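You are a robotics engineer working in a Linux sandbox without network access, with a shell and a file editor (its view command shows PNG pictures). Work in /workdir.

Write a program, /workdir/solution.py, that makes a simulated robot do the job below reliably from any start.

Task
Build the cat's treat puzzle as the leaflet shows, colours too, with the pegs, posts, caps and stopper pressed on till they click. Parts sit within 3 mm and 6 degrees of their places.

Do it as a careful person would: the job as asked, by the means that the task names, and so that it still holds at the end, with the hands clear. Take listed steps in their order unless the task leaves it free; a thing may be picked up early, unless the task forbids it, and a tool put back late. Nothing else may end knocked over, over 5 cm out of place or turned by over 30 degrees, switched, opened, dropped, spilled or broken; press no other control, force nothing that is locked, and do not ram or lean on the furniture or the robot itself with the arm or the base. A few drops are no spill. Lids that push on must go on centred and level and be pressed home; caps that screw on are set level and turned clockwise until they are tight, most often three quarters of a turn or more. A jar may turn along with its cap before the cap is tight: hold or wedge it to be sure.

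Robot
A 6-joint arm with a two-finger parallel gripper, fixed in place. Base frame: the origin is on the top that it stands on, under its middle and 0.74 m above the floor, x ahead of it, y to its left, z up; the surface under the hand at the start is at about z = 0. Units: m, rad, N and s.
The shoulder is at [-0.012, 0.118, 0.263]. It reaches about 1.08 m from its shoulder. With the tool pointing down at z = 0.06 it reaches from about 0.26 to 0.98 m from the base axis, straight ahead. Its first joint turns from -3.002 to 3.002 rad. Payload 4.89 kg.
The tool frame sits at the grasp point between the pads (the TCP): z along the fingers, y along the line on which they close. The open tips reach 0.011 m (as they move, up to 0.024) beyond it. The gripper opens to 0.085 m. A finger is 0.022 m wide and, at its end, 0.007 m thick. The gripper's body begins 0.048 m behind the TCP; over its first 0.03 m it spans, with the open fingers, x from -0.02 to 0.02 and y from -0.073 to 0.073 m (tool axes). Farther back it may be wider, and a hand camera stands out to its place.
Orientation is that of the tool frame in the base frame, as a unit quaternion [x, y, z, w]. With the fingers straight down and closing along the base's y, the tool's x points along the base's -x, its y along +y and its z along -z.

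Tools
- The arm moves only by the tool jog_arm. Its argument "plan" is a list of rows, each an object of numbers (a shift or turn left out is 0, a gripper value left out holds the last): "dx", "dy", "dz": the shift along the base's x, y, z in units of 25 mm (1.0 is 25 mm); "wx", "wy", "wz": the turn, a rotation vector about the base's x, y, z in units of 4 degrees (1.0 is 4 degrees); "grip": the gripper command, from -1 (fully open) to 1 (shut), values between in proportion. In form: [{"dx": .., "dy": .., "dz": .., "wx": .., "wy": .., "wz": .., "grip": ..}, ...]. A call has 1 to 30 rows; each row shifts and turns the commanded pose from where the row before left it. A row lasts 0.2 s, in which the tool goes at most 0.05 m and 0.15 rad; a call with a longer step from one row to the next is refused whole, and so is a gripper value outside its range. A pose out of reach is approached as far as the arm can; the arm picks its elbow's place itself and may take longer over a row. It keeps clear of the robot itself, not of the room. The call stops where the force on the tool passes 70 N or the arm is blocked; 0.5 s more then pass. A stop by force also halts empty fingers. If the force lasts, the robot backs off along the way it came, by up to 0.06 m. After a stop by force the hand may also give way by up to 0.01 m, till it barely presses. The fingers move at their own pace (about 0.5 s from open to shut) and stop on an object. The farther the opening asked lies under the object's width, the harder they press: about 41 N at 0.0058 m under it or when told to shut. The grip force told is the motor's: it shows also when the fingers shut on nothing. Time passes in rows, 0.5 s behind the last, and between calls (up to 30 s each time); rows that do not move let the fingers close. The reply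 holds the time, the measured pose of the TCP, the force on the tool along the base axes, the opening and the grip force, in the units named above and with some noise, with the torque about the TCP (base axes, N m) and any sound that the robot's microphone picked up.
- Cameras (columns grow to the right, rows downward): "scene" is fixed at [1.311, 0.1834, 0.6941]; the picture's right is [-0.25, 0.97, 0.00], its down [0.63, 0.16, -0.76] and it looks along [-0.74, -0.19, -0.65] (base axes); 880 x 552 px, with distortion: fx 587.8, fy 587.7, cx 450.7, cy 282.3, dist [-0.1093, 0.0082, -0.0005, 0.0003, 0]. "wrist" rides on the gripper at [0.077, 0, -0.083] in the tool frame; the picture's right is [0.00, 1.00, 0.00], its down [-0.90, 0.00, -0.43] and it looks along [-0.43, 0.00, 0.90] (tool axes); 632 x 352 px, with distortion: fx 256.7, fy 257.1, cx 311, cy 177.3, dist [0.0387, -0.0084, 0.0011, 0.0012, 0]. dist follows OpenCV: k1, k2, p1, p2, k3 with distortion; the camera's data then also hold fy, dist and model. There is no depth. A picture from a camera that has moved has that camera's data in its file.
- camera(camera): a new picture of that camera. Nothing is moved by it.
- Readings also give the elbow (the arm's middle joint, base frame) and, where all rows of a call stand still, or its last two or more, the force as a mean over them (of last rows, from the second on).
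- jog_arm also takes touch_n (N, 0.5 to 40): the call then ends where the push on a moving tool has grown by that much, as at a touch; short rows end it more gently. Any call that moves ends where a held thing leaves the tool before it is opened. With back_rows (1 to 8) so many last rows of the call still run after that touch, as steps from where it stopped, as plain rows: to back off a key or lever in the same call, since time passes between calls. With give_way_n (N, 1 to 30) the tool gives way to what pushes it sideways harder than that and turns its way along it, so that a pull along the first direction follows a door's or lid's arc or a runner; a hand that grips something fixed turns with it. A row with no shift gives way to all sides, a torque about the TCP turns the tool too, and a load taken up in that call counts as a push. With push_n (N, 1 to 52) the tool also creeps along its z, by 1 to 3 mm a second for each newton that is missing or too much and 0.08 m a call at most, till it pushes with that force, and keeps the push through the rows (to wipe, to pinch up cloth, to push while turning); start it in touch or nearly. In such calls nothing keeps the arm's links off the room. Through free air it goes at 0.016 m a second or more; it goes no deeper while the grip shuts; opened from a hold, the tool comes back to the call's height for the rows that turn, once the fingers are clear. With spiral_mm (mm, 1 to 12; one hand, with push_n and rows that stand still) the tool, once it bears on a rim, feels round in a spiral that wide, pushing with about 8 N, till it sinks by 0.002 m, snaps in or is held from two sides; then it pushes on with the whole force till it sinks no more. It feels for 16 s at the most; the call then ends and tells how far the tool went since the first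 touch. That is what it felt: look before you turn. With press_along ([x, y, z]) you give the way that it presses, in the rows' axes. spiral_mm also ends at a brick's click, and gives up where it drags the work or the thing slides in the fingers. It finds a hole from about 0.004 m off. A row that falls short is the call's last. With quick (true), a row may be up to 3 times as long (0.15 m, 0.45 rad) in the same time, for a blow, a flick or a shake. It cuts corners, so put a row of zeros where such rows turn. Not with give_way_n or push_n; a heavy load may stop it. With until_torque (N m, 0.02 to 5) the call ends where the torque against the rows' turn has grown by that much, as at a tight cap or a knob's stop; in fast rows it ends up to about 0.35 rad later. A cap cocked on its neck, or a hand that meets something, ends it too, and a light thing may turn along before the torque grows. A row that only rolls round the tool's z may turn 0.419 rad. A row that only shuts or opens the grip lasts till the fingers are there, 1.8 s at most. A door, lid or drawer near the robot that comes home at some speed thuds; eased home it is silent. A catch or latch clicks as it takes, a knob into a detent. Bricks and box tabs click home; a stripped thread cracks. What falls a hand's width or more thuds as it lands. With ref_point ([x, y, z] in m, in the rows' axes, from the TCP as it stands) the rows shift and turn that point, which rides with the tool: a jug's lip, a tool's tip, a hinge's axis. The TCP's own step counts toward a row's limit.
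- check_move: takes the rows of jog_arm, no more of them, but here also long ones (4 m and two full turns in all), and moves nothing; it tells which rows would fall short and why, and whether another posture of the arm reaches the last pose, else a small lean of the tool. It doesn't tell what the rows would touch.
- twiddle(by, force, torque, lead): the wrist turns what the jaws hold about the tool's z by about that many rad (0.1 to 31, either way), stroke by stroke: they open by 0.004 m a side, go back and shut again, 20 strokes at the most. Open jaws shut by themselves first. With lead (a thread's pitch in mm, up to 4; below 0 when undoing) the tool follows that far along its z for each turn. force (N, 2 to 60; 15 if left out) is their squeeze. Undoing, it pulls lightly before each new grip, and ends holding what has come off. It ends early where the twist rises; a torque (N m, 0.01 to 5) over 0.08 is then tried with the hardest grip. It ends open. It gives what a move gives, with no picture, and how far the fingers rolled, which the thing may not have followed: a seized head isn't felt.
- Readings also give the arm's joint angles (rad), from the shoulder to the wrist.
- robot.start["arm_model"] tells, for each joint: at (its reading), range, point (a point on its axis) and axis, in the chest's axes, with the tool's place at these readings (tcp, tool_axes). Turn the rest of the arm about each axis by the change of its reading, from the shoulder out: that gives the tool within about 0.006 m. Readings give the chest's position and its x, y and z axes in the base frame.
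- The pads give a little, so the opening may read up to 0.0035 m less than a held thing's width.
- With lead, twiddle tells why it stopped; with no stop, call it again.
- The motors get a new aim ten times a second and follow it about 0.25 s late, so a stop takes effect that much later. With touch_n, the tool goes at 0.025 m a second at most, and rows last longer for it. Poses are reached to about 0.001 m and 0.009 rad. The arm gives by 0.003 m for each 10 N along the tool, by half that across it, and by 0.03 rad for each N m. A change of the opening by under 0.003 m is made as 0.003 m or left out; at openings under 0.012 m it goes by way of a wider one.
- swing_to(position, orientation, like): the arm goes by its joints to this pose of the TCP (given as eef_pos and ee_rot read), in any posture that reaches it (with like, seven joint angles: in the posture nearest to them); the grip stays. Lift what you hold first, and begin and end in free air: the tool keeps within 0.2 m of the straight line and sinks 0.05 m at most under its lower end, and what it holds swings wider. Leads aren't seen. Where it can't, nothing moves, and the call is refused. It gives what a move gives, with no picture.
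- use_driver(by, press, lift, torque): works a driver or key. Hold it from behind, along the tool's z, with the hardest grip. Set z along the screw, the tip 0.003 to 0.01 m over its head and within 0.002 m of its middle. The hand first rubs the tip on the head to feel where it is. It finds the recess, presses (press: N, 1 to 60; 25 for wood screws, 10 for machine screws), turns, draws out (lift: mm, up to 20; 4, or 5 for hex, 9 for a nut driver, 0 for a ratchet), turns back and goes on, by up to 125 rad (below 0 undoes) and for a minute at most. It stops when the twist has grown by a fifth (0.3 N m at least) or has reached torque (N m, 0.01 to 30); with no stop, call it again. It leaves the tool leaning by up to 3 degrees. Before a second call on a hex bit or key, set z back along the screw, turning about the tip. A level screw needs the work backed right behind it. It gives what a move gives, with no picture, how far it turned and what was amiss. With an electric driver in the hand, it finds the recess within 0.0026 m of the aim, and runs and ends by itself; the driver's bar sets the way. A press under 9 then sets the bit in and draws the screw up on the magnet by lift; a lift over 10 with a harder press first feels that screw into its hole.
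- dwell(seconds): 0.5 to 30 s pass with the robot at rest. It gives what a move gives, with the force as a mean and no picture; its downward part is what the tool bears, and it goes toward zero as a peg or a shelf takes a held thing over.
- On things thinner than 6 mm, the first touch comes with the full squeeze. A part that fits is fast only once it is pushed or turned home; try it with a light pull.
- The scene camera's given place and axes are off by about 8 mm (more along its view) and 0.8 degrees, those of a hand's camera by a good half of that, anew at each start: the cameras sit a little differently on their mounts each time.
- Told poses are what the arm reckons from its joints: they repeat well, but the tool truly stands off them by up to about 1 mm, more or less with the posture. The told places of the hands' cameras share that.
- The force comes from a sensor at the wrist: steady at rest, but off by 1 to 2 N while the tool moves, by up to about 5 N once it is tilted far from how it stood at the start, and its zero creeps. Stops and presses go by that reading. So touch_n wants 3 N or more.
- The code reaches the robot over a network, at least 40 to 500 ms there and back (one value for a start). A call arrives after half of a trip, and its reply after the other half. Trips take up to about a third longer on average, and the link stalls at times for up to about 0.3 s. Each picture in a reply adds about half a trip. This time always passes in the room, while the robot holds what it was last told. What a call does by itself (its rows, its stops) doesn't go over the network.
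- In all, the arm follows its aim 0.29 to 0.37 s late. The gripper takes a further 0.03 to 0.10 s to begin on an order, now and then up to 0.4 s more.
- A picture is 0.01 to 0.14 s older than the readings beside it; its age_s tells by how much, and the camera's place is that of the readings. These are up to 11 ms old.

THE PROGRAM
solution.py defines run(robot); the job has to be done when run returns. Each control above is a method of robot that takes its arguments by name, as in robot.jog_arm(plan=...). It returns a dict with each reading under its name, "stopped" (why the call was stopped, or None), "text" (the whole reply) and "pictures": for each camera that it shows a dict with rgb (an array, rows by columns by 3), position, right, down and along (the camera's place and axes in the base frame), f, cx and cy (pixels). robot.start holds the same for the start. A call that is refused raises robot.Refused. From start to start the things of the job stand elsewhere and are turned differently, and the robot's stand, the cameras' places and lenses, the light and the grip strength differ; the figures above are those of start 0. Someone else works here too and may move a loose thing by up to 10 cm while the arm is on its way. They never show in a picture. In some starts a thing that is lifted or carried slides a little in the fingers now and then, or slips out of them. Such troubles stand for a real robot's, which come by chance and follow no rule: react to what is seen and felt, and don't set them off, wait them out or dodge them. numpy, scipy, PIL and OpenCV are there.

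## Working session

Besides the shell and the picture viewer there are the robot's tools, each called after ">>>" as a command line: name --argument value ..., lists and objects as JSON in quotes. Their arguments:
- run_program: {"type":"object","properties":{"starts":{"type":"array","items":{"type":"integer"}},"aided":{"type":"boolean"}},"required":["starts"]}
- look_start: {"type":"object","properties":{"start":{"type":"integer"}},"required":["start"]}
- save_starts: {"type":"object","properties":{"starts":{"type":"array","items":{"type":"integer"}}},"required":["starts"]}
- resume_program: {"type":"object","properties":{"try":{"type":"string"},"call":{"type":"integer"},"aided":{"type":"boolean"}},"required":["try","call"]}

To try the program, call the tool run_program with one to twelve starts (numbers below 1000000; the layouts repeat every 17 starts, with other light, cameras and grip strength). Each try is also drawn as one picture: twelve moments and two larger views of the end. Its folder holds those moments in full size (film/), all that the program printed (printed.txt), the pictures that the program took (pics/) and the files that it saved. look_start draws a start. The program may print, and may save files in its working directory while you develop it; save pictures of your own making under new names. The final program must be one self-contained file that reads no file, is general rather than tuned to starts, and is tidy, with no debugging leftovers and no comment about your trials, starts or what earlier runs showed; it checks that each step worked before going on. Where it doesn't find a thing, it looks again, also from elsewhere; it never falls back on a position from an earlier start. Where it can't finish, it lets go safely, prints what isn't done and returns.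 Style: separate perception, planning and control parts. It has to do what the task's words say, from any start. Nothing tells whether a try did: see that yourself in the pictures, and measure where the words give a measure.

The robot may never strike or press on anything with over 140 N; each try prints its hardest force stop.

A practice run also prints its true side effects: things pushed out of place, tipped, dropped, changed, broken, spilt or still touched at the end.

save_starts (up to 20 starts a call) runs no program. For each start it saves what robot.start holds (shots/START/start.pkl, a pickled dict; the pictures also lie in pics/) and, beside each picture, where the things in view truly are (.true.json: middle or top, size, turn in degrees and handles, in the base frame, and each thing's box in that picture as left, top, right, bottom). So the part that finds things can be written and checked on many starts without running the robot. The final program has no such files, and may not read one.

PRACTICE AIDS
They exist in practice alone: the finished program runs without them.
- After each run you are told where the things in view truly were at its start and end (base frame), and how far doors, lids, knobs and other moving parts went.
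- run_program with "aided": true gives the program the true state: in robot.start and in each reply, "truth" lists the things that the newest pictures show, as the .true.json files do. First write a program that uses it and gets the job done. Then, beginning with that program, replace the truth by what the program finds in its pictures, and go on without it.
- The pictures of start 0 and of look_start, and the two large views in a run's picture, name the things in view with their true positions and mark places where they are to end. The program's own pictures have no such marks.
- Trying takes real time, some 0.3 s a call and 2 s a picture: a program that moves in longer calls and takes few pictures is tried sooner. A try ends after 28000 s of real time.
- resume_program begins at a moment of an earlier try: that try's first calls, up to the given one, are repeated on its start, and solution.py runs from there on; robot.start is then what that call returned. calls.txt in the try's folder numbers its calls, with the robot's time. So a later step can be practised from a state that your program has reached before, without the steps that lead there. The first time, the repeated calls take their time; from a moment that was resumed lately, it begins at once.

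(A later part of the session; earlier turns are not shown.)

```bash
cd /workdir; ls runs | tr '\n' ' '; echo; cat dev/lib.py; cat dev/hook.py; grep -n -i -A14 "peg" runs/007_start*/printed.txt | cut -c1-230 | head -90
```

```text
002_start16 004_start0 005_start5 006_start5 007_start5 008_start5 009_start1 009_start5 010_start5 011_start5 012_start0 012_start1 012_start10 012_start12 012_start13 012_start15 012_start16 012_start2 012_start4 012_start6 012_start7 012_start9 013_start7 014_start11 014_start6 
import glob,pickle,json,sys,time,os
for _f in sorted(glob.glob('/workdir/src/*.py')): exec(compile(open(_f).read(),_f,'exec'))
np.set_printoptions(suppress=True,linewidth=160,precision=2)
def draw(view,things,k=1,others=()):
    im=cv2.resize(view.rgb[:,:,::-1],None,fx=k,fy=k,interpolation=cv2.INTER_CUBIC)
    for t in things:
        P,tg,w=t.shape.visible_edges(to_local(t.pose,view.eye));P,uv,n=projected(view,t.pose,P,tg)
        if not len(P): continue
        ok=view.unhidden(P,[o for o in others if o is not t])
        for q,ww in zip(uv[ok],w[ok]): cv2.circle(im,(int((q[0]+.5)*k),int((q[1]+.5)*k)),0 if k<2 else 1,(255,0,255) if ww==1 else (255,255,0),-1)
    return im
def grid(ims,cols,out='/workdir/dev/z.png'):
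    h=max(i.shape[0] for i in ims);w=max(i.shape[1] for i in ims)
    ims=[np.pad(i,((0,h-i.shape[0]),(0,w-i.shape[1]),(0,0))) for i in ims]
    while len(ims)%cols: ims.append(np.zeros_like(ims[0]))
    cv2.imwrite(out,np.vstack([np.hstack(ims[i:i+cols]) for i in range(0,len(ims),cols)]))
def label(im,s):
    im=np.ascontiguousarray(im);cv2.putText(im,str(s),(3,13),0,0.45,(0,0,0),3);cv2.putText(im,str(s),(3,13),0,0.45,(255,255,255),1);return im
def truth(s): return json.load(open(f'/workdir/shots/{s%17}/pics/000_scene.true.json'))['things']
def load_log(path):
    if os.path.isdir(path): path+='/log.pkl'
    out=[]
    with open(path,'rb') as f:
        while True:
            try: out.append(pickle.load(f))
            except Exception: return out
def decoded(reply):
    return {**reply,'pictures':{c:{**p,'rgb':cv2.imdecode(p['rgb'],1)} for c,p in reply['pictures'].items()}}
class EndOfLog(BaseException): pass
class Replay:
    class Refused(Exception): pass
    def __init__(s,path,until=None): s.log=load_log(path)[:until]; s.start=decoded(s.log[0][2]); s.count=0
    def __getattr__(s,name):
        def call(**a):
            s.count+=1
            if s.count>=len(s.log) or s.log[s.count][0]!=name: raise EndOfLog(f'{s.count} {name}')
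            r=s.log[s.count][2]
            if isinstance(r,str): raise s.Refused(r)
            return decoded(r)
        return call
def rundir(n): return glob.glob(f'/workdir/runs/{int(n):03d}_*')[0]
NAMES={'treat cup':CUP,'red cup cover':COVERS['red'],'yellow cup cover':COVERS['yellow'],'blue cup cover':COVERS['blue'],'wavy fence':FENCE,'treat tube':TUBE,'tall peg':PEGS['orange'],'short peg':PEGS['teal'],'forked post':POST,'tube stopper':STOPPER,'post cap':CAP}
def log_views(L,cam,which='wrist'):
    out=[];r0=L[0][2]
    for i,(n,a,r) in enumerate(L):
        if isinstance(r,str): continue
        if 'eef_pos' in r: r0=r
        if n=='camera' and which in r['pictures']:
            T=pose(r0['eef_pos'],Rotation.from_quat(r0['ee_rot']).as_matrix())
            v=View(decoded(r)['pictures'][which],cam,*((T,round(r0['width'],4)) if which=='wrist' else ()));v.call=i;v.truth=r.get('truth');out.append(v)
    return out
def merged_truth(L):
    out=[]
    for n,a,r in L:
        for t in (r.get('truth') or []) if isinstance(r,dict) else []:
            if not any(o['name']==t['name'] and np.linalg.norm(np.subtract(o['centre'],t['centre']))<.004 for o in out): out.append(t)
    return out
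def load_set(run):
    L=load_log(run);cam=Camera();cam.mount,P=pickle.load(open(run+'/set.pkl','rb'));cam.calibrated=True
    return log_views(L,cam),[Thing(s,p) for s,p in zip((BOARD,LEAFLET,TRAY,TRAY),P)],[t for t in merged_truth(L) if t['name'] in NAMES]
def crops(p,V,others=(),text='',n=4,size=200,dots=True):
    out=[]
    for v in views_of(p.centre,V,n):
        c=v.project(p.centre);h=max(p.shape.radius*1.4,.03)*v.K[0,0]/to_local(v.pose,p.centre)[2];k=size/2/h
        M=np.array([[k,0,size/2-k*c[0]],[0,k,size/2-k*c[1]]]);im=cv2.warpAffine(v.rgb[:,:,::-1].copy(),M,(size,size),flags=cv2.INTER_CUBIC)
        P,tg,w=p.shape.visible_edges(to_local(p.pose,v.eye));P,uv,_=projected(v,p.pose,P,tg);ok=v.unhidden(P,others)
        for q,ww in zip(uv[ok]@M[:,:2].T+M[:,2],w[ok]):
            if dots: cv2.circle(im,(int(round(q[0])),int(round(q[1]))),1,(255,0,255) if ww==1 else (255,255,0),-1)
        out.append(im)
    out+=[np.zeros((size,size,3),np.uint8)]*(n-len(out));out[0]=label(out[0],text);return out


import pickle, time, traceback
class Recorder:
    def __init__(self, robot):
        self.robot, self.Refused, self.start = robot, robot.Refused, robot.start
        self.file, self.count, self.waited, self.t0 = open("log.pkl", "wb"), 0, 0.0, time.time()
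        self.save("start", {}, robot.start)
    def save(self, name, args, reply):
        if isinstance(reply, dict):
            reply = dict(reply)
            reply["pictures"] = {c: {**p, "rgb": cv2.imencode(".png", p["rgb"], [cv2.IMWRITE_PNG_COMPRESSION, 1])[1]} for c, p in (reply.get("pictures") or {}).items()}
        pickle.dump((name, args, reply), self.file); self.file.flush()
    def __getattr__(self, name):
        def call(**args):
            t = time.time(); self.count += 1
            try:
                reply = getattr(self.robot, name)(**args)
            except self.robot.Refused as e:
                self.save(name, args, "refused " + str(e)); print("REFUSED", name, e); raise
            self.waited += time.time() - t
            self.save(name, args, reply)
            return reply
        return call
_run, _print = run, print
def run(robot):
    global print
    rec = Recorder(robot)
    print = lambda *a: _print(f"[{rec.count}]", *a, flush=True)
    np.set_printoptions(suppress=True, linewidth=160, precision=2)
    try:
        _run(rec)
    except Exception:
        _print(traceback.format_exc())
    _print(f"calls {rec.count} real {time.time()-rec.t0:.0f}s waited {rec.waited:.0f}s began {time.strftime('%H:%M:%S', time.gmtime(rec.t0))}")
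39:== peg
40-grip 0.035 135.5 [0.5245, -0.6806, 0.2011] [-0.2, -0.4, 0.3] 0.0355 0.1 {'mean force': [-0.3, -0.48, 0.44]}
41-move [ 0.523  -0.681   0.0639] 139.1 [0.5235, -0.6805, 0.0638] [-0.5, -0.1, 0.5] 0.0355 0.0 {}
42-grip 0 141.1 [0.5231, -0.6815, 0.0641] [-0.9, 0.4, 3.1] 0.0163 40.9 {'mean force': [-0.61, -0.03, 1.64]}
43-move [ 0.523  -0.681   0.0839] 142.8 [0.5227, -0.6809, 0.0831] [-0.3, 0.1, 0.0] 0.0163 40.4 {}
44-move [ 0.523 -0.681  0.2  ] 144.4 [0.5227, -0.6809, 0.1999] [-0.4, -0.2, 0.3] 0.0163 41.1 {}
45-goal [ 0.52013901 -0.46892568  0.06794529]
46-move [ 0.5201 -0.4689  0.0679] 172.0 [0.5202, -0.4692, 0.0801] [0.0, -0.4, 1.1] 0.0163 40.5 {'stopped': "stopped in row 5: the force on the tool changed by as much as was asked; the commanded pose now lies on the row's line, as
47-spiral 176.9 [0.5211, -0.4705, 0.0738] [0.2, -0.4, 0.6] 0.0163 40.7 {'stopped': 'stopped in row 5: it sank and bears again, or is held from two sides; the commanded pose is now the measured one', 'mean force': [-1.2, -0.51, 7.4
48-grip 0.035 178.1 [0.5212, -0.4705, 0.0738] [0.0, 0.0, 1.0] 0.0348 0.1 {'mean force': [-0.07, 0.03, 0.83]}
49-grip 0 181.9 [0.5205, -0.4717, 0.1305] [-0.3, -0.4, -0.2] 0.0 32.4 {'mean force': [-0.39, -0.41, 0.07]}
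50-move [ 0.52   -0.4709  0.06  ] 184.7 [0.5202, -0.4715, 0.0993] [-0.5, -0.4, 0.4] 0.0 32.2 {'stopped': "stopped in row 10: the force on the tool changed by as much as was asked; the commanded pose now lies on the row's line, as 
51-push 10 186.7 [0.5207, -0.4717, 0.0987] [-1.2, 0.1, 10.7] 0.0 30.8 {'mean force': [-1.0, 0.1, 9.37]}
52-push 20 188.7 [0.5212, -0.4721, 0.0976] [-0.6, 0.7, 18.8] 0.0 30.7 {'mean force': [-0.68, 0.57, 17.4]}
53-push 30 190.7 [0.521, -0.4724, 0.0939] [-3.0, 3.5, 31.4] 0.0 31.4 {'mean force': [-3.12, 3.13, 26.8], 'heard': 'snap'}
--
57:== peg
58-grip 0.035 199.9 [0.5775, -0.6817, 0.1998] [-0.1, -0.2, 0.0] 0.0348 0.1 {'mean force': [-0.28, 0.0, 0.13]}
59-move [ 0.577  -0.682   0.0499] 203.4 [0.5767, -0.6818, 0.0499] [-0.1, -0.3, 1.0] 0.0348 0.0 {}
60-grip 0 204.8 [0.5767, -0.6818, 0.0502] [-0.3, -0.4, 1.6] 0.018 41.3 {'mean force': [-0.39, -0.17, 1.37]}
61-move [ 0.577  -0.682   0.0699] 206.4 [0.5775, -0.6826, 0.0698] [-0.3, -0.1, -0.1] 0.018 40.7 {}
62-move [ 0.577 -0.682  0.2  ] 208.1 [0.5766, -0.682, 0.1998] [-0.7, -0.2, 0.5] 0.018 40.8 {}
63-goal [ 0.57084549 -0.47474396  0.05394529]
64-move [ 0.5708 -0.4747  0.0539] 235.0 [0.5708, -0.4741, 0.0662] [-0.4, 0.0, 0.6] 0.018 40.6 {'stopped': "stopped in row 6: the force on the tool changed by as much as was asked; the commanded pose now lies on the row's line, as 
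65-spiral 240.6 [0.5739, -0.4746, 0.0542] [-0.6, -0.4, 1.8] 0.018 41.0 {'stopped': 'stopped in row 5: it sank and bears again, or is held from two sides; the commanded pose is now the measured one', 'mean force': [-0.81, 0.88, 9.1
66-grip 0.035 241.7 [0.5739, -0.4745, 0.0541] [-0.4, 0.0, 0.5] 0.0352 0.1 {'mean force': [-0.59, -0.21, 0.79]}
67-grip 0 245.5 [0.5735, -0.4753, 0.1293] [-0.3, 0.0, 0.0] 0.0 29.9 {'mean force': [-0.08, -0.16, 0.07]}
68-move [ 0.5738 -0.475   0.06  ] 249.5 [0.5734, -0.4756, 0.0738] [-0.5, -0.3, 1.7] 0.0 30.9 {'stopped': "stopped in row 17: the force on the tool changed by as much as was asked; the commanded pose now lies on the row's line, as 
69-push 10 251.5 [0.5735, -0.4757, 0.0738] [-2.2, 2.3, 9.9] 0.0 30.5 {'mean force': [-2.18, 2.06, 9.04]}
70-push 20 253.5 [0.5736, -0.4758, 0.0737] [-5.0, 5.3, 20.7] 0.0 30.7 {'mean force': [-4.42, 4.7, 18.82]}
71-push 30 255.5 [0.5736, -0.4761, 0.0738] [-6.7, 7.7, 29.4] 0.0 31.0 {'mean force': [-6.55, 7.26, 28.53]}
--
75:== peg
76-grip 0.035 266.0 [0.5224, -0.7414, 0.2001] [0.4, -0.6, 0.6] 0.0348 0.1 {'mean force': [-0.17, -0.47, 0.26]}
77-move [ 0.522  -0.741   0.0639] 269.6 [0.5225, -0.7406, 0.0639] [-0.4, 0.0, 0.2] 0.0348 0.1 {}
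78-grip 0 270.8 [0.5226, -0.7406, 0.0643] [-0.1, -0.3, 0.6] 0.0163 41.2 {'mean force': [-0.37, -0.15, 0.99]}
79-move [ 0.522  -0.741   0.0839] 272.4 [0.522, -0.7412, 0.0834] [-0.2, -0.2, 0.8] 0.0163 41.2 {}
80-move [ 0.522 -0.741  0.2  ] 274.0 [0.5221, -0.74, 0.2011] [-0.1, -0.1, 0.4] 0.0163 41.3 {}
81-goal [ 0.51654003 -0.51679056  0.06794529]
82-move [ 0.5165 -0.5168  0.0679] 281.8 [0.5169, -0.517, 0.0685] [-0.2, 0.1, 0.8] 0.0163 40.7 {}
83-grip 0.035 282.9 [0.5169, -0.517, 0.0684] [-0.4, -0.3, 0.9] 0.0348 0.0 {'mean force': [-0.32, -0.19, 0.85]}
84-grip 0 286.7 [0.5167, -0.5168, 0.1306] [-0.4, -0.3, 0.8] 0.0 33.0 {'mean force': [-0.4, -0.36, 0.39]}
85-move [ 0.5165 -0.5168  0.06  ] 289.7 [0.517, -0.517, 0.0937] [-0.4, 0.1, 1.6] 0.0 32.9 {'stopped': "stopped in row 12: the force on the tool changed by as much as was asked; the commanded pose now lies on the row's line, as far
86-push 10 291.7 [0.5171, -0.5172, 0.0937] [-1.8, 2.0, 9.8] 0.0 30.7 {'mean force': [-1.51, 1.8, 9.0]}
87-push 20 293.7 [0.5172, -0.5177, 0.094] [-2.7, 3.9, 21.0] 0.0 30.7 {'mean force': [-2.77, 3.88, 18.7]}
88-push 30 295.6 [0.5171, -0.5176, 0.0939] [-3.3, 6.3, 28.9] 0.0 30.8 {'mean force': [-3.28, 5.95, 28.33]}
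89-push 50 297.6 [0.5178, -0.5182, 0.094] [-5.4, 10.2, 48.4] 0.0 30.6 {'mean force': [-5.07, 9.52, 46.56]}
```

```bash
cd /workdir; cat src/20_vision.py
```

```text
# ======================================================================================
# Perception: pictures, and fitting models to them
# ======================================================================================

EDGE_BINS = 12
UNSEEN = 0.3                    # the evidence granted to a model point that a picture cannot show


def ramp(value, zero, one):
    return np.clip((value - zero) / (one - zero), 0, 1)


def sample(image, uv, interpolation=cv2.INTER_LINEAR, outside=0):
    """Image values at pixel positions given as a (rows, columns, 2) array."""
    return cv2.remap(image, np.asarray(uv, np.float32), None, interpolation, borderValue=outside)


class Camera:
    """What is known of one camera beyond its told data: how it truly sits, and its colour cast."""

    def __init__(self):
        self.mount = np.eye(4)
        self.gains = np.ones(3, np.float32)
        self.calibrated = False


class View:
    """An undistorted picture with the pose of its camera, and for the wrist camera that of the hand."""

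    def __init__(self, picture, camera, tool=None, opening=None):
        self.camera, self.tool, self.opening = camera, tool, opening
        self.K = np.array([[picture["f"], 0, picture["cx"]], [0, picture.get("fy", picture["f"]), picture["cy"]], [0, 0, 1]])
        rgb = np.ascontiguousarray(picture["rgb"][..., :3])
        self.height, self.width = rgb.shape[:2]
        lens = np.asarray(picture.get("dist", np.zeros(5)), float)
        u, v = cv2.initUndistortRectifyMap(self.K, lens, None, self.K, (self.width, self.height), cv2.CV_32FC1)
        self.rgb = cv2.remap(rgb, u, v, cv2.INTER_CUBIC, borderMode=cv2.BORDER_REPLICATE)
        self.framed = ((u > 2) & (v > 2) & (u < self.width - 3) & (v < self.height - 3)).astype(np.uint8)
        axes = np.c_[picture["right"], picture["down"], picture["along"]]
        self.told = pose(picture["position"], Rotation.from_matrix(axes).as_matrix())
        self.explained = np.zeros((2, self.height, self.width), np.uint8)
        self.cache = {}

    def cached(self, key, make):
        if key not in self.cache:
            self.cache[key] = make()
        return self.cache[key]

    @property
    def pose(self):
        return self.told @ self.camera.mount

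    @property
    def eye(self):
        return self.pose[:3, 3]

    def project(self, points):
        h = to_local(self.pose, points) @ self.K.T
        return h[..., :2] / np.maximum(h[..., 2:], 1e-3)

    def rays(self, uv):
        return unit(np.c_[uv, np.ones(len(uv))] @ np.linalg.inv(self.K).T @ self.pose[:3, :3].T)

    def shows(self, points):
        """Whether points fall in the picture and beside the hand."""
        return sample(self.open_area, self.project(points)[None], cv2.INTER_NEAREST)[0] > 0

    @property
    def open_area(self):
        def make():
            mask = self.framed.copy()
            if self.tool is not None:
                margin = (0.7 if self.camera.calibrated else 9) * MM
                for low, high in hand_boxes(self.opening)[:13]:
                    points = np.maximum(corners(low - margin, high + margin), (-1, -1, -0.08))
                    hull = cv2.convexHull(np.clip(self.project(apply(self.tool, points)), -4e3, 4e3).astype(np.int32))
                    cv2.fillConvexPoly(mask, hull, 0)
            return mask
        return self.cached("open", make)

    def unhidden(self, points, others):
        """Whether points are seen past the hand and past other things."""
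        seen = sample(self.framed, self.project(points)[None], cv2.INTER_NEAREST)[0] > 0
        if self.tool is not None and self.camera.calibrated:
            boxes = hand_boxes(self.opening)[:13, :, None]
            margin = np.array([1.0, -0.3, 1.0]) * MM
            seen &= ~box_hides(to_local(self.tool, points), to_local(self.tool, self.eye),
                               boxes[:, 0] - margin, boxes[:, 1] + margin).any(axis=0)
        else:
            seen &= self.shows(points)
        eye = self.eye
        for other in others:
            ray, towards = unit(points[seen] - eye), other.centre - eye
            if (np.linalg.norm(np.cross(ray, towards), axis=1) < other.shape.radius).any():
                seen[seen] = ~other.hides(points[seen], eye)
        return seen

    @property
    def lab(self):
        """The picture in a colour space in which changes of hue count more than shading."""
        def make():
            smooth = cv2.GaussianBlur(self.rgb.astype(np.float32) / 255, (0, 0), 0.6)
            return cv2.cvtColor(smooth, cv2.COLOR_RGB2Lab) * np.float32([1, 1.3, 1.3])
        return self.cached("lab", make)

    @property
    def hsv(self):
        """Hue, saturation and brightness relative to the whole picture, without the camera's cast."""
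        def make():
            smooth = cv2.GaussianBlur(self.rgb.astype(np.float32) / 255, (0, 0), 0.8) * self.camera.gains
            hsv = cv2.cvtColor(smooth, cv2.COLOR_RGB2HSV)
            hsv[..., 2] /= np.median(hsv[..., 2][self.open_area > 0]) + 0.02
            return hsv
        return self.cached("hsv", make)

    def colour(self, name):
        """How much each pixel looks like a named colour, from 0 to 1."""
        return self.cached(name, lambda: colour_likeness(name, self.hsv).astype(np.float32))

    def hue(self, name):
        """How near each pixel's hue is to a named colour's, however pale or dark it is printed."""
        return ramp(np.abs((self.hsv[..., 0] - np.mean(COLOURS[name][0]) + 180) % 360 - 180), 50, 10)

    def disregard(self, bodies, lines):
        """Takes what known things cover (sets of points) and the lines that they draw (poses of slabs) out of searches."""
        self.explained = np.zeros((2, self.height, self.width), np.uint8)
        for points in bodies:
            points = points[to_local(self.pose, points)[:, 2] > 0.02]
            if len(points) > 2:
                cv2.fillConvexPoly(self.explained[0], cv2.convexHull(np.clip(self.project(points), -4e3, 4e3).astype(np.int32)), 1)
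        self.explained[0] = cv2.dilate(self.explained[0], np.ones((5, 5), np.uint8))
        for slab in lines:
            points, tangents, _ = slab.shape.visible_edges(to_local(slab.pose, self.eye))
            ends = apply(slab.pose, points[:, None] + tangents[:, None] * [[-4 * MM], [4 * MM]])
            ends = ends[to_local(self.pose, ends)[..., 2].min(axis=1) > 0.02]
            cv2.polylines(self.explained[1], list(np.round(self.project(ends)).astype(np.int32)), False, 1, 3)
        self.cache = {key: value for key, value in self.cache.items() if not isinstance(key, tuple)}

    @property
    def searched(self):
        return (self.open_area > 0) & (self.explained[0] == 0)

    def tint(self, name):
        """The likeness to a colour, neutral where something else is in the way."""
        return self.cached(("tint", name), lambda: np.where(self.searched, self.colour(name), np.float32(UNSEEN)))

    def _edges(self):
        """The direction of the colour gradient, and the pixels on faint and on strong edges that are not explained."""
        def make():
            lab = cv2.GaussianBlur(self.lab, (0, 0), 0.7)
            gx, gy = (cv2.Sobel(lab, cv2.CV_32F, a, 1 - a) / 8 for a in (1, 0))
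            xx, yy, xy = (gx * gx).sum(axis=2), (gy * gy).sum(axis=2), (gx * gy).sum(axis=2)
            angle = 0.5 * np.arctan2(2 * xy, xx - yy)
            strength = np.sqrt(xx + yy) / (lab[..., 0] + 20) * 1e4
            dx, dy = ((strength * f(angle)).astype(np.int16) for f in (np.cos, np.sin))
            return angle, [cv2.Canny(dx, dy, t * 0.6, t, L2gradient=True) > 0 for t in (170, 450)]
        angle, levels = self.cached("edges", make)
        return angle, [level & self.searched & (self.explained[1] == 0) for level in levels]

    def edge_maps(self, blur):
        """For each edge direction, how near each pixel is to such an edge; the maps are stacked downward."""
        def make():
            (angle, levels), maps = self._edges(), []
            falling = (np.exp(-(np.arange(256) / 8 / blur) ** 2 / 2) * 127).astype(np.uint8)
            for k in range(EDGE_BINS):
                alike = np.cos(2 * (angle - k * np.pi / EDGE_BINS)) > np.cos(2 * 15 * DEG)
                near = [cv2.distanceTransform((~(level & alike)).astype(np.uint8), cv2.DIST_L2, 3) for level in levels]
                evidence = sum(cv2.LUT(cv2.convertScaleAbs(d, alpha=8), falling) for d in near)
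                maps.append(np.where(self.searched, evidence, np.uint8(UNSEEN * 255)))
            return np.vstack(maps)
        return self.cached(("maps", blur), make)

    @property
    def activity(self):
        """Whether edges of differing directions that nothing explains are near each pixel."""
        def make():
            angle, levels = self._edges()
            total, a, b = (cv2.blur((levels[0] * f).astype(np.float32), (41, 41)) for f in (1, np.cos(2 * angle), np.sin(2 * angle)))
            return np.where(self.searched, ramp((total - np.hypot(a, b)) * 41 ** 2, 5, 25), UNSEEN).astype(np.float32)
        return self.cached(("activity",), make)


# name: (hue range in degrees, saturation range, range of brightness relative to the picture)
COLOURS = {
    "red": ((348, 372), (0.3, 1), (0.4, 9)),
    "orange": ((17, 32), (0.66, 1), (0.7, 9)),
    "yellow": ((45, 60), (0.33, 1), (0.7, 9)),
    "green": ((85, 126), (0.26, 1), (0.3, 9)),
    "teal": ((168, 196), (0.36, 1), (0.25, 9)),
    "blue": ((208, 232), (0.28, 1), (0.3, 9)),
    "purple": ((255, 320), (0.18, 1), (0.3, 9)),
    "wood": ((10, 48), (0.12, 0.85), (0.3, 9)),
    "paper": (None, (0, 0.25), (0.9, 9)),
    "white": (None, (0, 0.22), (0.8, 9)),
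    "black": (None, (0, 0.35), (0, 0.7)),
}


def colour_likeness(name, hsv):
    hues, saturations, values = COLOURS[name]
    likeness = np.ones(hsv.shape[:-1], np.float32)
    if hues:
        likeness *= ramp(np.abs((hsv[..., 0] - np.mean(hues) + 180) % 360 - 180) - np.ptp(hues) / 2, 4, 0)
    for channel, (low, high), soft in ((1, saturations, 0.08), (2, values, 0.15)):
        likeness *= ramp(hsv[..., channel], low - soft, low) * ramp(hsv[..., channel], high + soft, high)
    return likeness


def projected(view, T, points, tangents):
    """Edge points of a model: in the base frame, in the picture, and their normals there."""
    points = apply(T, points)
    uv = view.project(points)
    along = unit(view.project(points + tangents @ T[:3, :3].T * 1e-4) - uv)
    return points, uv, np.c_[along[:, 1], -along[:, 0]]


@functools.lru_cache(maxsize=None)
def sketch(shape, direction):
    """Up to 64 of a model's edge points as they show from a direction (a tuple of whole numbers)."""
    points, tangents, weight = shape.visible_edges(shape.centre + max(0.25, 3 * shape.radius) * unit(direction))
    keep = np.unique(np.linspace(0, len(points) - 1, min(64, len(points))).astype(int))
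    return points[keep], tangents[keep], (weight[keep] / weight[keep].sum()).astype(np.float32)


def sweep(shape, poses, shifts, views, blur):
    """Scores every pose at every shift (in the base frame) by the edges and the colour that the views show."""
    total = np.zeros((len(poses), len(shifts)), np.float32)
    for view in views:
        maps, eye, onto = view.edge_maps(blur), view.eye, view.K @ view.pose[:3, :3].T
        moves = (shifts @ onto.T).astype(np.float32).T.copy()

        def pixels(points):
            h = ((points - eye) @ onto.T).astype(np.float32)
            nearness = 1 / np.maximum(h[:, 2:] + moves[2], np.float32(1e-3))
            return (h[:, :1] + moves[0]) * nearness, (h[:, 1:2] + moves[1]) * nearness

        for row, T in zip(total, poses):
            points, tangents, weight = sketch(shape, tuple(np.round(7 * unit(to_local(T, eye) - shape.centre)).astype(int)))
            if len(points) < 5:
                row += UNSEEN
                continue
            points, _, normal = projected(view, T, points, tangents)
            bins = np.round(np.arctan2(normal[:, 1], normal[:, 0]) / np.pi * EDGE_BINS) % EDGE_BINS
            u, v = pixels(points)
            v = np.clip(v, 0, view.height - 1) + (bins[:, None] * view.height).astype(np.float32)
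            score = weight @ cv2.remap(maps, u, v, cv2.INTER_NEAREST, borderValue=UNSEEN * 255) / 255
            if shape.colour:
                tint = cv2.remap(view.tint(shape.colour), *pixels(apply(T, shape.core)), cv2.INTER_NEAREST, borderValue=UNSEEN)
                score = 0.6 * score + 0.4 * tint.mean(axis=0)
            row += score
    return total / len(views)


@dataclass
class Matches:
    """Model edge points in one view, each with the nearest edge that the picture has along its normal."""
    view: View
    points: np.ndarray          # in the model's frame
    normal: np.ndarray
    target: np.ndarray
    weight: np.ndarray
    strength: np.ndarray        # 0 where no edge was found, 1 for a clear one

    def residuals(self, T):
        """Distances in pixels, and their gradients with respect to the points' places in the base frame."""
        camera, K = self.view.pose, self.view.K
        world = apply(T, self.points)
        local = to_local(camera, world)
        scaled = self.normal * (K[0, 0], K[1, 1]) / local[:, 2:]
        gradient = np.c_[scaled, -(scaled * local[:, :2]).sum(axis=1) / local[:, 2]] @ camera[:3, :3].T
        return ((self.view.project(world) - self.target) * self.normal).sum(axis=1), gradient, world


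def match_edges(view, shape, T, reach, others):
    points, tangents, weight = shape.visible_edges(to_local(T, view.eye))
    points, uv, normal = projected(view, T, points, tangents)
    seen = view.unhidden(points, others) if len(points) else np.zeros(0, bool)
    if seen.sum() < 4:
        return None
    points, uv, normal, weight = points[seen], uv[seen], normal[seen], weight[seen]
    steps = np.arange(-reach - 1, reach + 1.01, 0.5)
    line = uv[:, None] + steps[:, None] * normal[:, None]
    beside = np.c_[-normal[:, 1], normal[:, 0]][:, None] * 0.8
    profile = (sample(view.lab, line + beside, cv2.INTER_CUBIC) + sample(view.lab, line - beside, cv2.INTER_CUBIC)) / 2
    change = np.linalg.norm(profile[:, 2:] - profile[:, :-2], axis=2)
    steps, middle = steps[2:-2], change[:, 1:-1]
    contrast = middle / (profile[:, 2:-2, 0] + 20) * ((middle >= change[:, :-2]) & (middle >= change[:, 2:]))
    best = (np.sqrt(np.minimum(contrast, 0.2)) * np.exp(-(steps / reach) ** 2 / 2)).argmax(axis=1)
    rows = np.arange(len(best))
    a, b, c = (change[rows, best + k] for k in range(3))
    offset = steps[best] + 0.25 * np.clip((a - c) / np.minimum(a - 2 * b + c, -1e-6), -2, 2)
    return Matches(view, to_local(T, points), normal, uv + offset[:, None] * normal, weight,
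                   ramp(contrast[rows, best], 0.015, 0.06))


def nudged(T, step, pivot):
    """The pose shifted by step[:3] and turned by step[3:] about a point of its own."""
    R = rot(step[3:]) @ T[:3, :3]
    return pose(apply(T, pivot) + step[:3] - R @ pivot, R)


def stiffness(shift, turn, axes=np.eye(3)):
    """Prior information on a pose from the spreads (mm, degrees) of its shifts and turns along given axes."""
    information = np.zeros((6, 6))
    information[:3, :3] = axes @ np.diag(1 / (np.array(shift, float) * MM) ** 2) @ axes.T
    information[3:, 3:] = axes @ np.diag(1 / (np.array(turn, float) * DEG) ** 2) @ axes.T
    return information


LOOSE = stiffness((10, 10, 10), (20, 20, 20))
LEVEL = stiffness((20, 20, 0.3), (0.1, 0.1, 20))
FIXED = stiffness((0.05, 0.05, 0.05), (0.01, 0.01, 0.01))


def fit(shape, start, views, prior=LOOSE, others=(), reaches=(4, 3, 2, 1.5)):
    """Pulls a model onto the edges in the views; gives a Thing scored by how much of it they confirm."""
    T = start
    for reach in reaches:
        found = [m for m in (match_edges(view, shape, T, reach, others) for view in views) if m]
        for _ in range(3):
            offset = np.r_[apply(T, shape.centre) - apply(start, shape.centre), rotvec(T[:3, :3] @ start[:3, :3].T)]
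            normal_matrix, pull = prior.copy(), prior @ offset
            for m in found:
                residual, gradient, world = m.residuals(T)
                J = np.c_[gradient, np.cross(world - apply(T, shape.centre), gradient)]
                weight = m.weight * m.strength / (1 + (residual / (0.3 * reach)) ** 2)
                normal_matrix += J.T @ (J * weight[:, None])
                pull += J.T @ (weight * residual)
            T = nudged(T, -np.linalg.solve(normal_matrix, pull), shape.centre)
    return judged(shape, T, views, others)


def judged(shape, T, views, others=()):
    """A Thing scored by the share of its edges and colour that the views bear out."""
    edge_sum, edge_weight, tints = 0.0, 12.0, []
    for view in views:
        m = match_edges(view, shape, T, 2, others)
        if m:
            edge_sum += (m.weight * m.strength * np.exp(-m.residuals(T)[0] ** 2 / (2 * 0.8 ** 2))).sum()
            edge_weight += m.weight.sum()
        if m and shape.colour:
            core = apply(T, shape.core)
            seen = view.unhidden(core, [o for o in others if isinstance(o.shape, PartShape)]) & view.shows(core)
            tints += list(sample(view.colour(shape.colour), view.project(core)[None])[0][seen])
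    tint = ramp(np.sum(tints) / (len(tints) + 2), 0, 0.6) if shape.colour else 1.0
    score = edge_sum / edge_weight * (0.3 + 0.7 * tint) / shape.clarity
    return Thing(shape, T, float(score), float((score - 0.3) * edge_weight), float(edge_weight))


def calibrate(camera, views, board, board_prior=stiffness((30, 30, 1), (0.2, 0.2, 20)),
              mount_prior=stiffness((6, 6, 6), (1, 1, 1))):
    """Finds how a camera truly sits, together with the board's pose, from views of the board."""
    T = board
    prior = np.zeros((12, 12))
    prior[:6, :6], prior[6:, 6:] = board_prior, mount_prior
    for reach in (12, 10, 8, 6, 4, 3, 2, 1.5, 1.5)[3 if camera.calibrated else 0:]:
        found = [m for m in (match_edges(view, BOARD, T, reach, ()) for view in views) if m]
        for _ in range(3):
            offset = np.r_[T[:3, 3] - board[:3, 3], rotvec(T[:3, :3] @ board[:3, :3].T),
                           camera.mount[:3, 3], rotvec(camera.mount[:3, :3])]
            normal_matrix, pull = prior.copy(), prior @ offset
            for m in found:
                residual, gradient, world = m.residuals(T)
                inner, local = gradient @ m.view.pose[:3, :3], to_local(m.view.pose, world)
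                J = np.c_[gradient, np.cross(world - T[:3, 3], gradient), -inner, -np.cross(local, inner)]
                weight = m.strength / (1 + (residual / (0.3 * reach)) ** 2)
                normal_matrix += J.T @ (J * weight[:, None])
                pull += J.T @ (weight * residual)
            step = -np.linalg.solve(normal_matrix, pull)
            T = nudged(T, step[:6], np.zeros(3))
            camera.mount = camera.mount @ pose(step[6:9], rot(step[9:]))
    camera.calibrated = True
    for view in views:
        view.cache.clear()
    return judged(BOARD, T, views)


def peaks(scores, poses, shifts, count, apart):
    """The best poses of a sweep that differ from each other by a distance or by a large turn."""
    chosen = []
    for flat in np.argsort(-scores, axis=None)[:60 * count]:
        i, j = np.unravel_index(flat, scores.shape)
        T = shifted(poses[i], shifts[j])
        if all(gap(T, other)[0] > apart or gap(T, other)[1] > 25 * DEG for _, other in chosen):
            chosen.append((scores[i, j], T))
            if len(chosen) == count:
                break
    return chosen


def find_slab(shape, views, centre, half, yaws=np.arange(0, 360, 4) * DEG, others=(), count=10):
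    """Searches a square of the table for the board, a tray or the leaflet; gives the fits, best first."""
    poses = [flat_pose(centre[0], centre[1], 0, yaw) for yaw in yaws]
    shifts = square_grid(half, 0.009)
    for other in others:
        shifts = shifts[np.linalg.norm(shifts[:, :2] + centre[:2] - other.centre[:2], axis=1) > (0.11 if shape is LEAFLET else 0.19)]
    prior = LEVEL if views[0].camera.calibrated else stiffness((30, 30, 6), (0.7, 0.7, 20))
    fits = []
    for _, rough in peaks(sweep(shape, poses, shifts, views, 5.0), poses, shifts, count, 0.03):
        turned, near = [rough @ flat_pose(0, 0, 0, turn * DEG) for turn in range(-5, 6)], square_grid(0.024, 0.003)
        _, T = peaks(sweep(shape, turned, near, views, 2.0), turned, near, 1, 0)[0]
        fits.append(fit(shape, T, views, prior, others, (5, 4, 3, 2, 2)))
    return sorted(fits, key=lambda thing: -thing.score)
```

```bash
cd /workdir; cat src/30_finding.py; cat dev/replay.py; tail -5 runs/014_start6/printed.txt | cut -c1-200
```

```text
# ======================================================================================
# Perception: the leaflet, and finding the parts
# ======================================================================================

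def balance_white(camera, views, leaflet):
    """Takes the camera's colour cast from the leaflet's paper."""
    points = apply(leaflet.pose @ LEAFLET.frame, square_grid(0.14, 0.01) * (1.4, 1, 1))
    pixels = np.concatenate([sample(v.rgb, v.project(points)[None])[0][v.shows(points)] for v in views]).astype(float)
    pixels = pixels[pixels.max(axis=1) < 250]
    if len(pixels) > 100:
        paper = pixels[pixels.sum(axis=1) >= np.percentile(pixels.sum(axis=1), 60)]
        camera.gains = np.clip(np.median(paper.mean(axis=1, keepdims=True) / paper, axis=0), 0.8, 1.25).astype(np.float32)
        for view in views:
            view.cache.clear()


def plan_pose(leaflet):
    return leaflet.pose @ LEAFLET.frame @ pose(np.r_[PLAN_CENTRE, 3] * MM)


def read_plan(view, leaflet):
    """The colours that the leaflet's plan shows at the wells and at the peg holes; None if they are not clear."""
    guess = plan_pose(leaflet)
    shifts = square_grid(0.03, 0.002) @ guess[:3, :3].T
    prior = stiffness((10, 10, 3), (1, 2, 1), guess[:3, :3])
    fits = [fit(PLAN, T, [view], prior) for _, T in peaks(sweep(PLAN, [guess], shifts, [view], 2.0), [guess], shifts, 4, 0.005)]
    plan = max(fits, key=lambda thing: thing.score)

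    def colours_at(places, radius, colours):
        patches = [apply(plan.pose, square_grid(radius, radius / 2) + np.r_[place, 0] * PLAN_SCALE * MM) for place in places]
        likeness = np.array([[sample(view.hue(c), view.project(p)[None])[0].mean() * view.shows(p).all() for c in colours]
                             for p in patches])
        return [colours[k] for k in likeness.argmax(axis=1)], likeness.max(axis=1).min()

    (covers, cover_clarity), (pegs, peg_clarity) = colours_at(WELLS, 4 * MM, list(COVERS)), colours_at(PEG_HOLES, MM, list(PEGS))
    counts_agree = sorted(covers) == sorted(COVERS) and all(pegs.count(c) == KIT[shape] for c, shape in PEGS.items())
    return (covers, pegs) if plan.score > 0.5 and counts_agree and min(cover_clarity, peg_clarity) > 0.15 else None


TILE, STEP = 0.08, 0.004
SURE, LIKELY, LOST = 0.55, 0.42, 0.3        # scores at which a part is taken at once, taken at all, given up
SUNK = {POST: 14 * MM, FENCE: 12 * MM, STOPPER: 7 * MM, **dict.fromkeys(PEGS.values(), 12 * MM)}   # in a tray's holes


@functools.lru_cache(maxsize=None)
def attitudes(shape, stage):
    """Poses of a part with its middle over the origin and its lowest point at z = 0: upright, lying or any other."""
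    tilts = ((0,), (90, 180), (25, 50, 70, 135) if shape.is_round else (25, 55, 135))[stage]
    rolls = (0,) if shape.is_round or stage == 0 else (0, 90) if stage == 1 else (0, 45, 90, 135)
    count = 2 * int(np.ceil(np.pi * shape.radius / 0.008))
    poses = []
    for tilt, roll in itertools.product(tilts, rolls):
        for k in range(count if tilt % 180 else 0 if roll else 1 if shape.is_round else count // 2):
            R = rot(Z * 2 * np.pi * k / count) @ rot(Y * tilt * DEG) @ rot(Z * roll * DEG)
            poses.append(pose(np.r_[-(R @ shape.centre)[:2], -shape.lowest(R)], R))
    return poses


def overlap(a, b):
    """Whether two parts take up the same room."""
    if np.linalg.norm(a.centre - b.centre) > a.shape.radius + b.shape.radius:
        return False
    return any((one.distance(apply(other.pose, other.shape.skin)) < -1.2 * MM).mean() > 0.06 for one, other in ((a, b), (b, a))) \
        or np.linalg.norm(a.centre - b.centre) < 0.012


def views_of(point, views, count=5):
    """The nearest views that show a point."""
    showing = [v for v in views if v.shows(point[None])[0]]
    return sorted(showing, key=lambda v: np.linalg.norm(v.eye - point))[:count]


class Table:
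    """What is known to be on the table."""

    def __init__(self):
        self.board = self.leaflet = None
        self.trays, self.loose = [], []
        self.seated = []                    # the places that are filled

    @property
    def slabs(self):
        return [t for t in (self.board, self.leaflet, *self.trays) if t]

    @property
    def parts(self):
        return self.loose + [self.home(place) for place in self.seated]

    def besides(self, part):
        """What may hide a part."""
        return [t for t in self.parts + self.slabs if t is not part]

    def missing(self, shape):
        return KIT[shape] - sum(t.shape is shape for t in self.parts)

    def home(self, place):
        return Thing(place.shape, self.board.pose @ place.pose)

    def in_the_way(self, place):
        """The loose parts that would hinder a part's being lowered into a place."""
        way = np.concatenate([apply(self.home(place).pose, place.shape.skin) + Z * rise for rise in (0.008, 0.02, 0.035)])
        return [t for t in self.loose if t.distance(way).min() < 1.5 * MM]

    def ground(self, points):
        """Height of the table, tray or board under each point."""
        height = np.zeros(len(points))
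        for slab in (self.board, *self.trays):
            inside = (np.abs(to_local(slab.pose, points)[:, :2]) < slab.shape.high[:2]).all(axis=1)
            height[inside] = slab.pose[2, 3] + slab.shape.high[2]
        return height

    def settled(self, shape, T, views, others, reaches=(6, 4, 3, 2, 1.5)):
        """A part fitted to the views; one that nearly stands on the ground or in a hole is set exactly so."""
        part = fit(shape, T, views, LOOSE, others, reaches)
        up = Z * np.sign(part.pose[2, 2])
        if angle_between(part.pose[:3, 2], up) > 10 * DEG:
            return part
        R = swing(part.pose[:3, 2], up) @ part.pose[:3, :3]
        level = pose(part.centre - R @ shape.centre, R)
        drops = level[2, 3] + shape.lowest(R) - self.ground(part.centre[None])[0] + np.array([0, SUNK.get(shape, 0)])
        drop = drops[np.abs(drops).argmin()]
        if abs(drop) > 6 * MM:
            return part
        standing = fit(shape, shifted(level, -drop * Z), views, stiffness((10, 10, 0.15), (0.05, 0.05, 20)), others, (4, 3, 2, 1.5))
        return standing if standing.score > part.score - 0.06 or abs(drop) < 2 * MM and part.tilt < 4 * DEG else part

    def refined(self, shape, T, views, others):
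        """The best fit of a part near a pose, or turned over from it."""
        part = self.settled(shape, T, views, others)
        if shape not in (CUP, CAP) or part.score < LOST:
            return part
        turns = [X * np.pi] + ([Y * np.pi / 2, Y * -np.pi / 2] if shape is CAP else [])
        fits = [part] + [self.settled(shape, nudged(part.pose, np.r_[0, 0, 0, part.pose[:3, :3] @ turn], shape.centre), views, others, (3, 2, 1.5))
                         for turn in turns]
        return max(fits, key=lambda t: t.evidence * (1 - 0.03 * t.tilt))

    def rests(self, part):
        """Whether a part is borne by something, or stands in a hole."""
        skin = apply(part.pose, part.shape.skin)
        above = (skin[:, 2] - self.ground(skin)).min()
        borne = above < 4 * MM or any(t.distance(skin).min() < 3 * MM for t in self.parts if t is not part)
        return borne and skin[:, 2].min() > -4 * MM and (self.leaflet.distance(skin) > -2 * MM).all()

    def _guesses(self, shape, stage, views, tiles):
        guesses = []
        for tile in tiles:
            near = views_of(tile + 0.03 * Z, views, 4)
            if len(near) < 2:
                continue
            shifts = square_grid(TILE / 2, STEP)
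            shifts[:, 2] = self.ground(shifts + tile)
            pixels = [v.project(shifts + tile + np.array([0.005, 0.015, 0.03])[:, None, None] * Z) for v in near]
            keep = np.mean([sample(v.activity, uv) for v, uv in zip(near, pixels)], axis=0).max(axis=0) > 0.5
            if shape.colour:
                tint = np.mean([sample(v.tint(shape.colour), uv) for v, uv in zip(near, pixels)], axis=0).max(axis=0)
                keep &= ndimage.maximum_filter(tint.reshape(round(np.sqrt(len(tint))), -1), 5).ravel() > 0.4
            shifts = shifts[keep]
            drops = ((0, SUNK.get(shape, 0)), (0,), (0, 9 * MM, 18 * MM))[stage]
            shifts = np.unique(np.concatenate([shifts - drop * Z for drop in drops]), axis=0)
            shifts = shifts[shifts[:, 2] > -2 * MM]
            if len(shifts):
                poses = [shifted(T, tile) for T in attitudes(shape, stage)]
                guesses += peaks(sweep(shape, poses, shifts, near, 2.5), poses, shifts, 2 + 2 * stage, 0.012)
        return sorted(guesses, key=lambda guess: -guess[0])

    def search(self, views, tiles, shapes):
        """Looks for the missing parts of some kinds in squares of the table: upright first, then in any pose."""
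        candidates = []
        for stage, least in ((0, SURE), (1, SURE), (2, LIKELY)):
            wanted, parts = [s for s in shapes if self.missing(s) > 0], self.parts
            bodies = [apply(t.pose, t.shape.skin) for t in parts] + [apply(self.leaflet.pose, LEAFLET.surface[::20])]
            for view in views if wanted else ():
                view.disregard(bodies + [corners(*box) for box in STAND], [self.board, *self.trays])
            for shape in wanted:
                guesses = (T for _, T in self._guesses(shape, stage, views, tiles)
                           if not any(overlap(Thing(shape, T), t) for t in parts))
                for T in itertools.islice(guesses, 3 * self.missing(shape) + 3 + 4 * stage):
                    candidates.append(self.refined(shape, T, views_of(apply(T, shape.centre), views), self.besides(None)))
            for part in sorted(candidates, key=lambda t: -t.evidence):
                if part.score > least and self.missing(part.shape) > 0 and self.rests(part) \
                        and not any(overlap(part, t) for t in self.parts):
                    self.loose.append(part)


def levelled(T):
    return flat_pose(T[0, 3], T[1, 3], 0, yaw_of(T))


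def fit_load(load, view, others):
    """The part between the pads (a Thing in the tool frame) as a view shows it, also if it has slid or swung."""
    shape, start, axes = load.shape, view.tool @ load.pose, view.tool[:3, :3]
    best = fit(shape, start, [view], stiffness((0.4, 0.15, 0.4), (0.1, 0.5, 0.1), axes), others)
    loose = stiffness((5, 0.15, 5), (0.1, 10, 0.1), axes)
    pivot = to_local(start, apply(view.tool, Z * (tip_reach(view.opening) - 6 * MM)))
    poses = [nudged(start, np.r_[0, 0, 0, axes[:, 1] * turn * DEG], pivot) for turn in range(-40, 41, 4)]
    shifts = square_grid(0.016, 1.5 * MM)[:, [0, 2, 1]] @ axes.T
    guesses = [start] + [T for _, T in peaks(sweep(shape, poses, shifts, [view], 2.5), poses, shifts, 3, 0.004)]
    other = max((fit(shape, T, [view], loose, others, (6, 4, 3, 2, 1.5)) for T in guesses), key=lambda t: t.score)
    print("      load", round(best.score, 2), to_local(view.tool, apply(best.pose, Z * 0)) * 1e3 - load.pose[:3, 3] * 1e3, rotvec(best.pose[:3, :3] @ start[:3, :3].T) @ axes / DEG, "| free", round(other.score, 2), to_local(view.tool, apply(other.pose, Z * 0)) * 1e3 - load.pose[:3, 3] * 1e3, rotvec(other.pose[:3, :3] @ start[:3, :3].T) @ axes / DEG, round(best.seen))  # DEV
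    best = other if other.score > best.score + 0.08 else best
    return Thing(shape, inverse(view.tool) @ best.pose, best.score)


def free_spots(table, tray, views, count=3):
    """Spots on a tray that look plain and have room round them, the best first."""
    for view in views:
        view.disregard([], [table.board, *table.trays])
    spots = apply(tray.pose, lattice(TRAY.high * (-1, -1, 1) + (0.045, 0.045, 0), TRAY.high - (0.045, 0.045, 0), 0.01))
    around = spots[:, None] + square_grid(0.014, 0.014)
    busy = np.mean([sample(v.activity, v.project(around), outside=UNSEEN).mean(axis=1) for v in views], axis=0)
    room = np.min([t.distance(spots + 0.02 * Z) for t in table.parts] + [np.full(len(spots), 0.1)], axis=0)
    cost, chosen = busy + ramp(room, 0.1, 0.03), []
    for k in np.argsort(cost):
        if room[k] > 0.035 and all(np.linalg.norm(spots[k] - spot) > 0.05 for spot in chosen):
            chosen.append(spots[k])
    return chosen[:count]


def tiles_near(centres, reach):
    """The middles of the squares that come within a reach of any of some points."""
    middle = np.round(np.mean(centres, axis=0) / TILE) * TILE * (1, 1, 0)
    tiles = square_grid(np.ptp(centres, axis=0).max() + reach + 2 * TILE, TILE) + middle
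    return tiles[np.linalg.norm(tiles[:, None, :2] - np.array(centres)[:, :2], axis=2).min(axis=1) < reach + TILE / 2]
[1220] not done: the short peg at (-92, -22) mm on the board
[1220] not done: the tall peg at (-46, -22) mm on the board
[1220] not done: the tall peg at (-92, -76) mm on the board
[1220] not done: the short peg at (-46, -76) mm on the board
calls 1220 real 3247s waited 3062s began 19:31:55cat: dev/replay.py: No such file or directory
```

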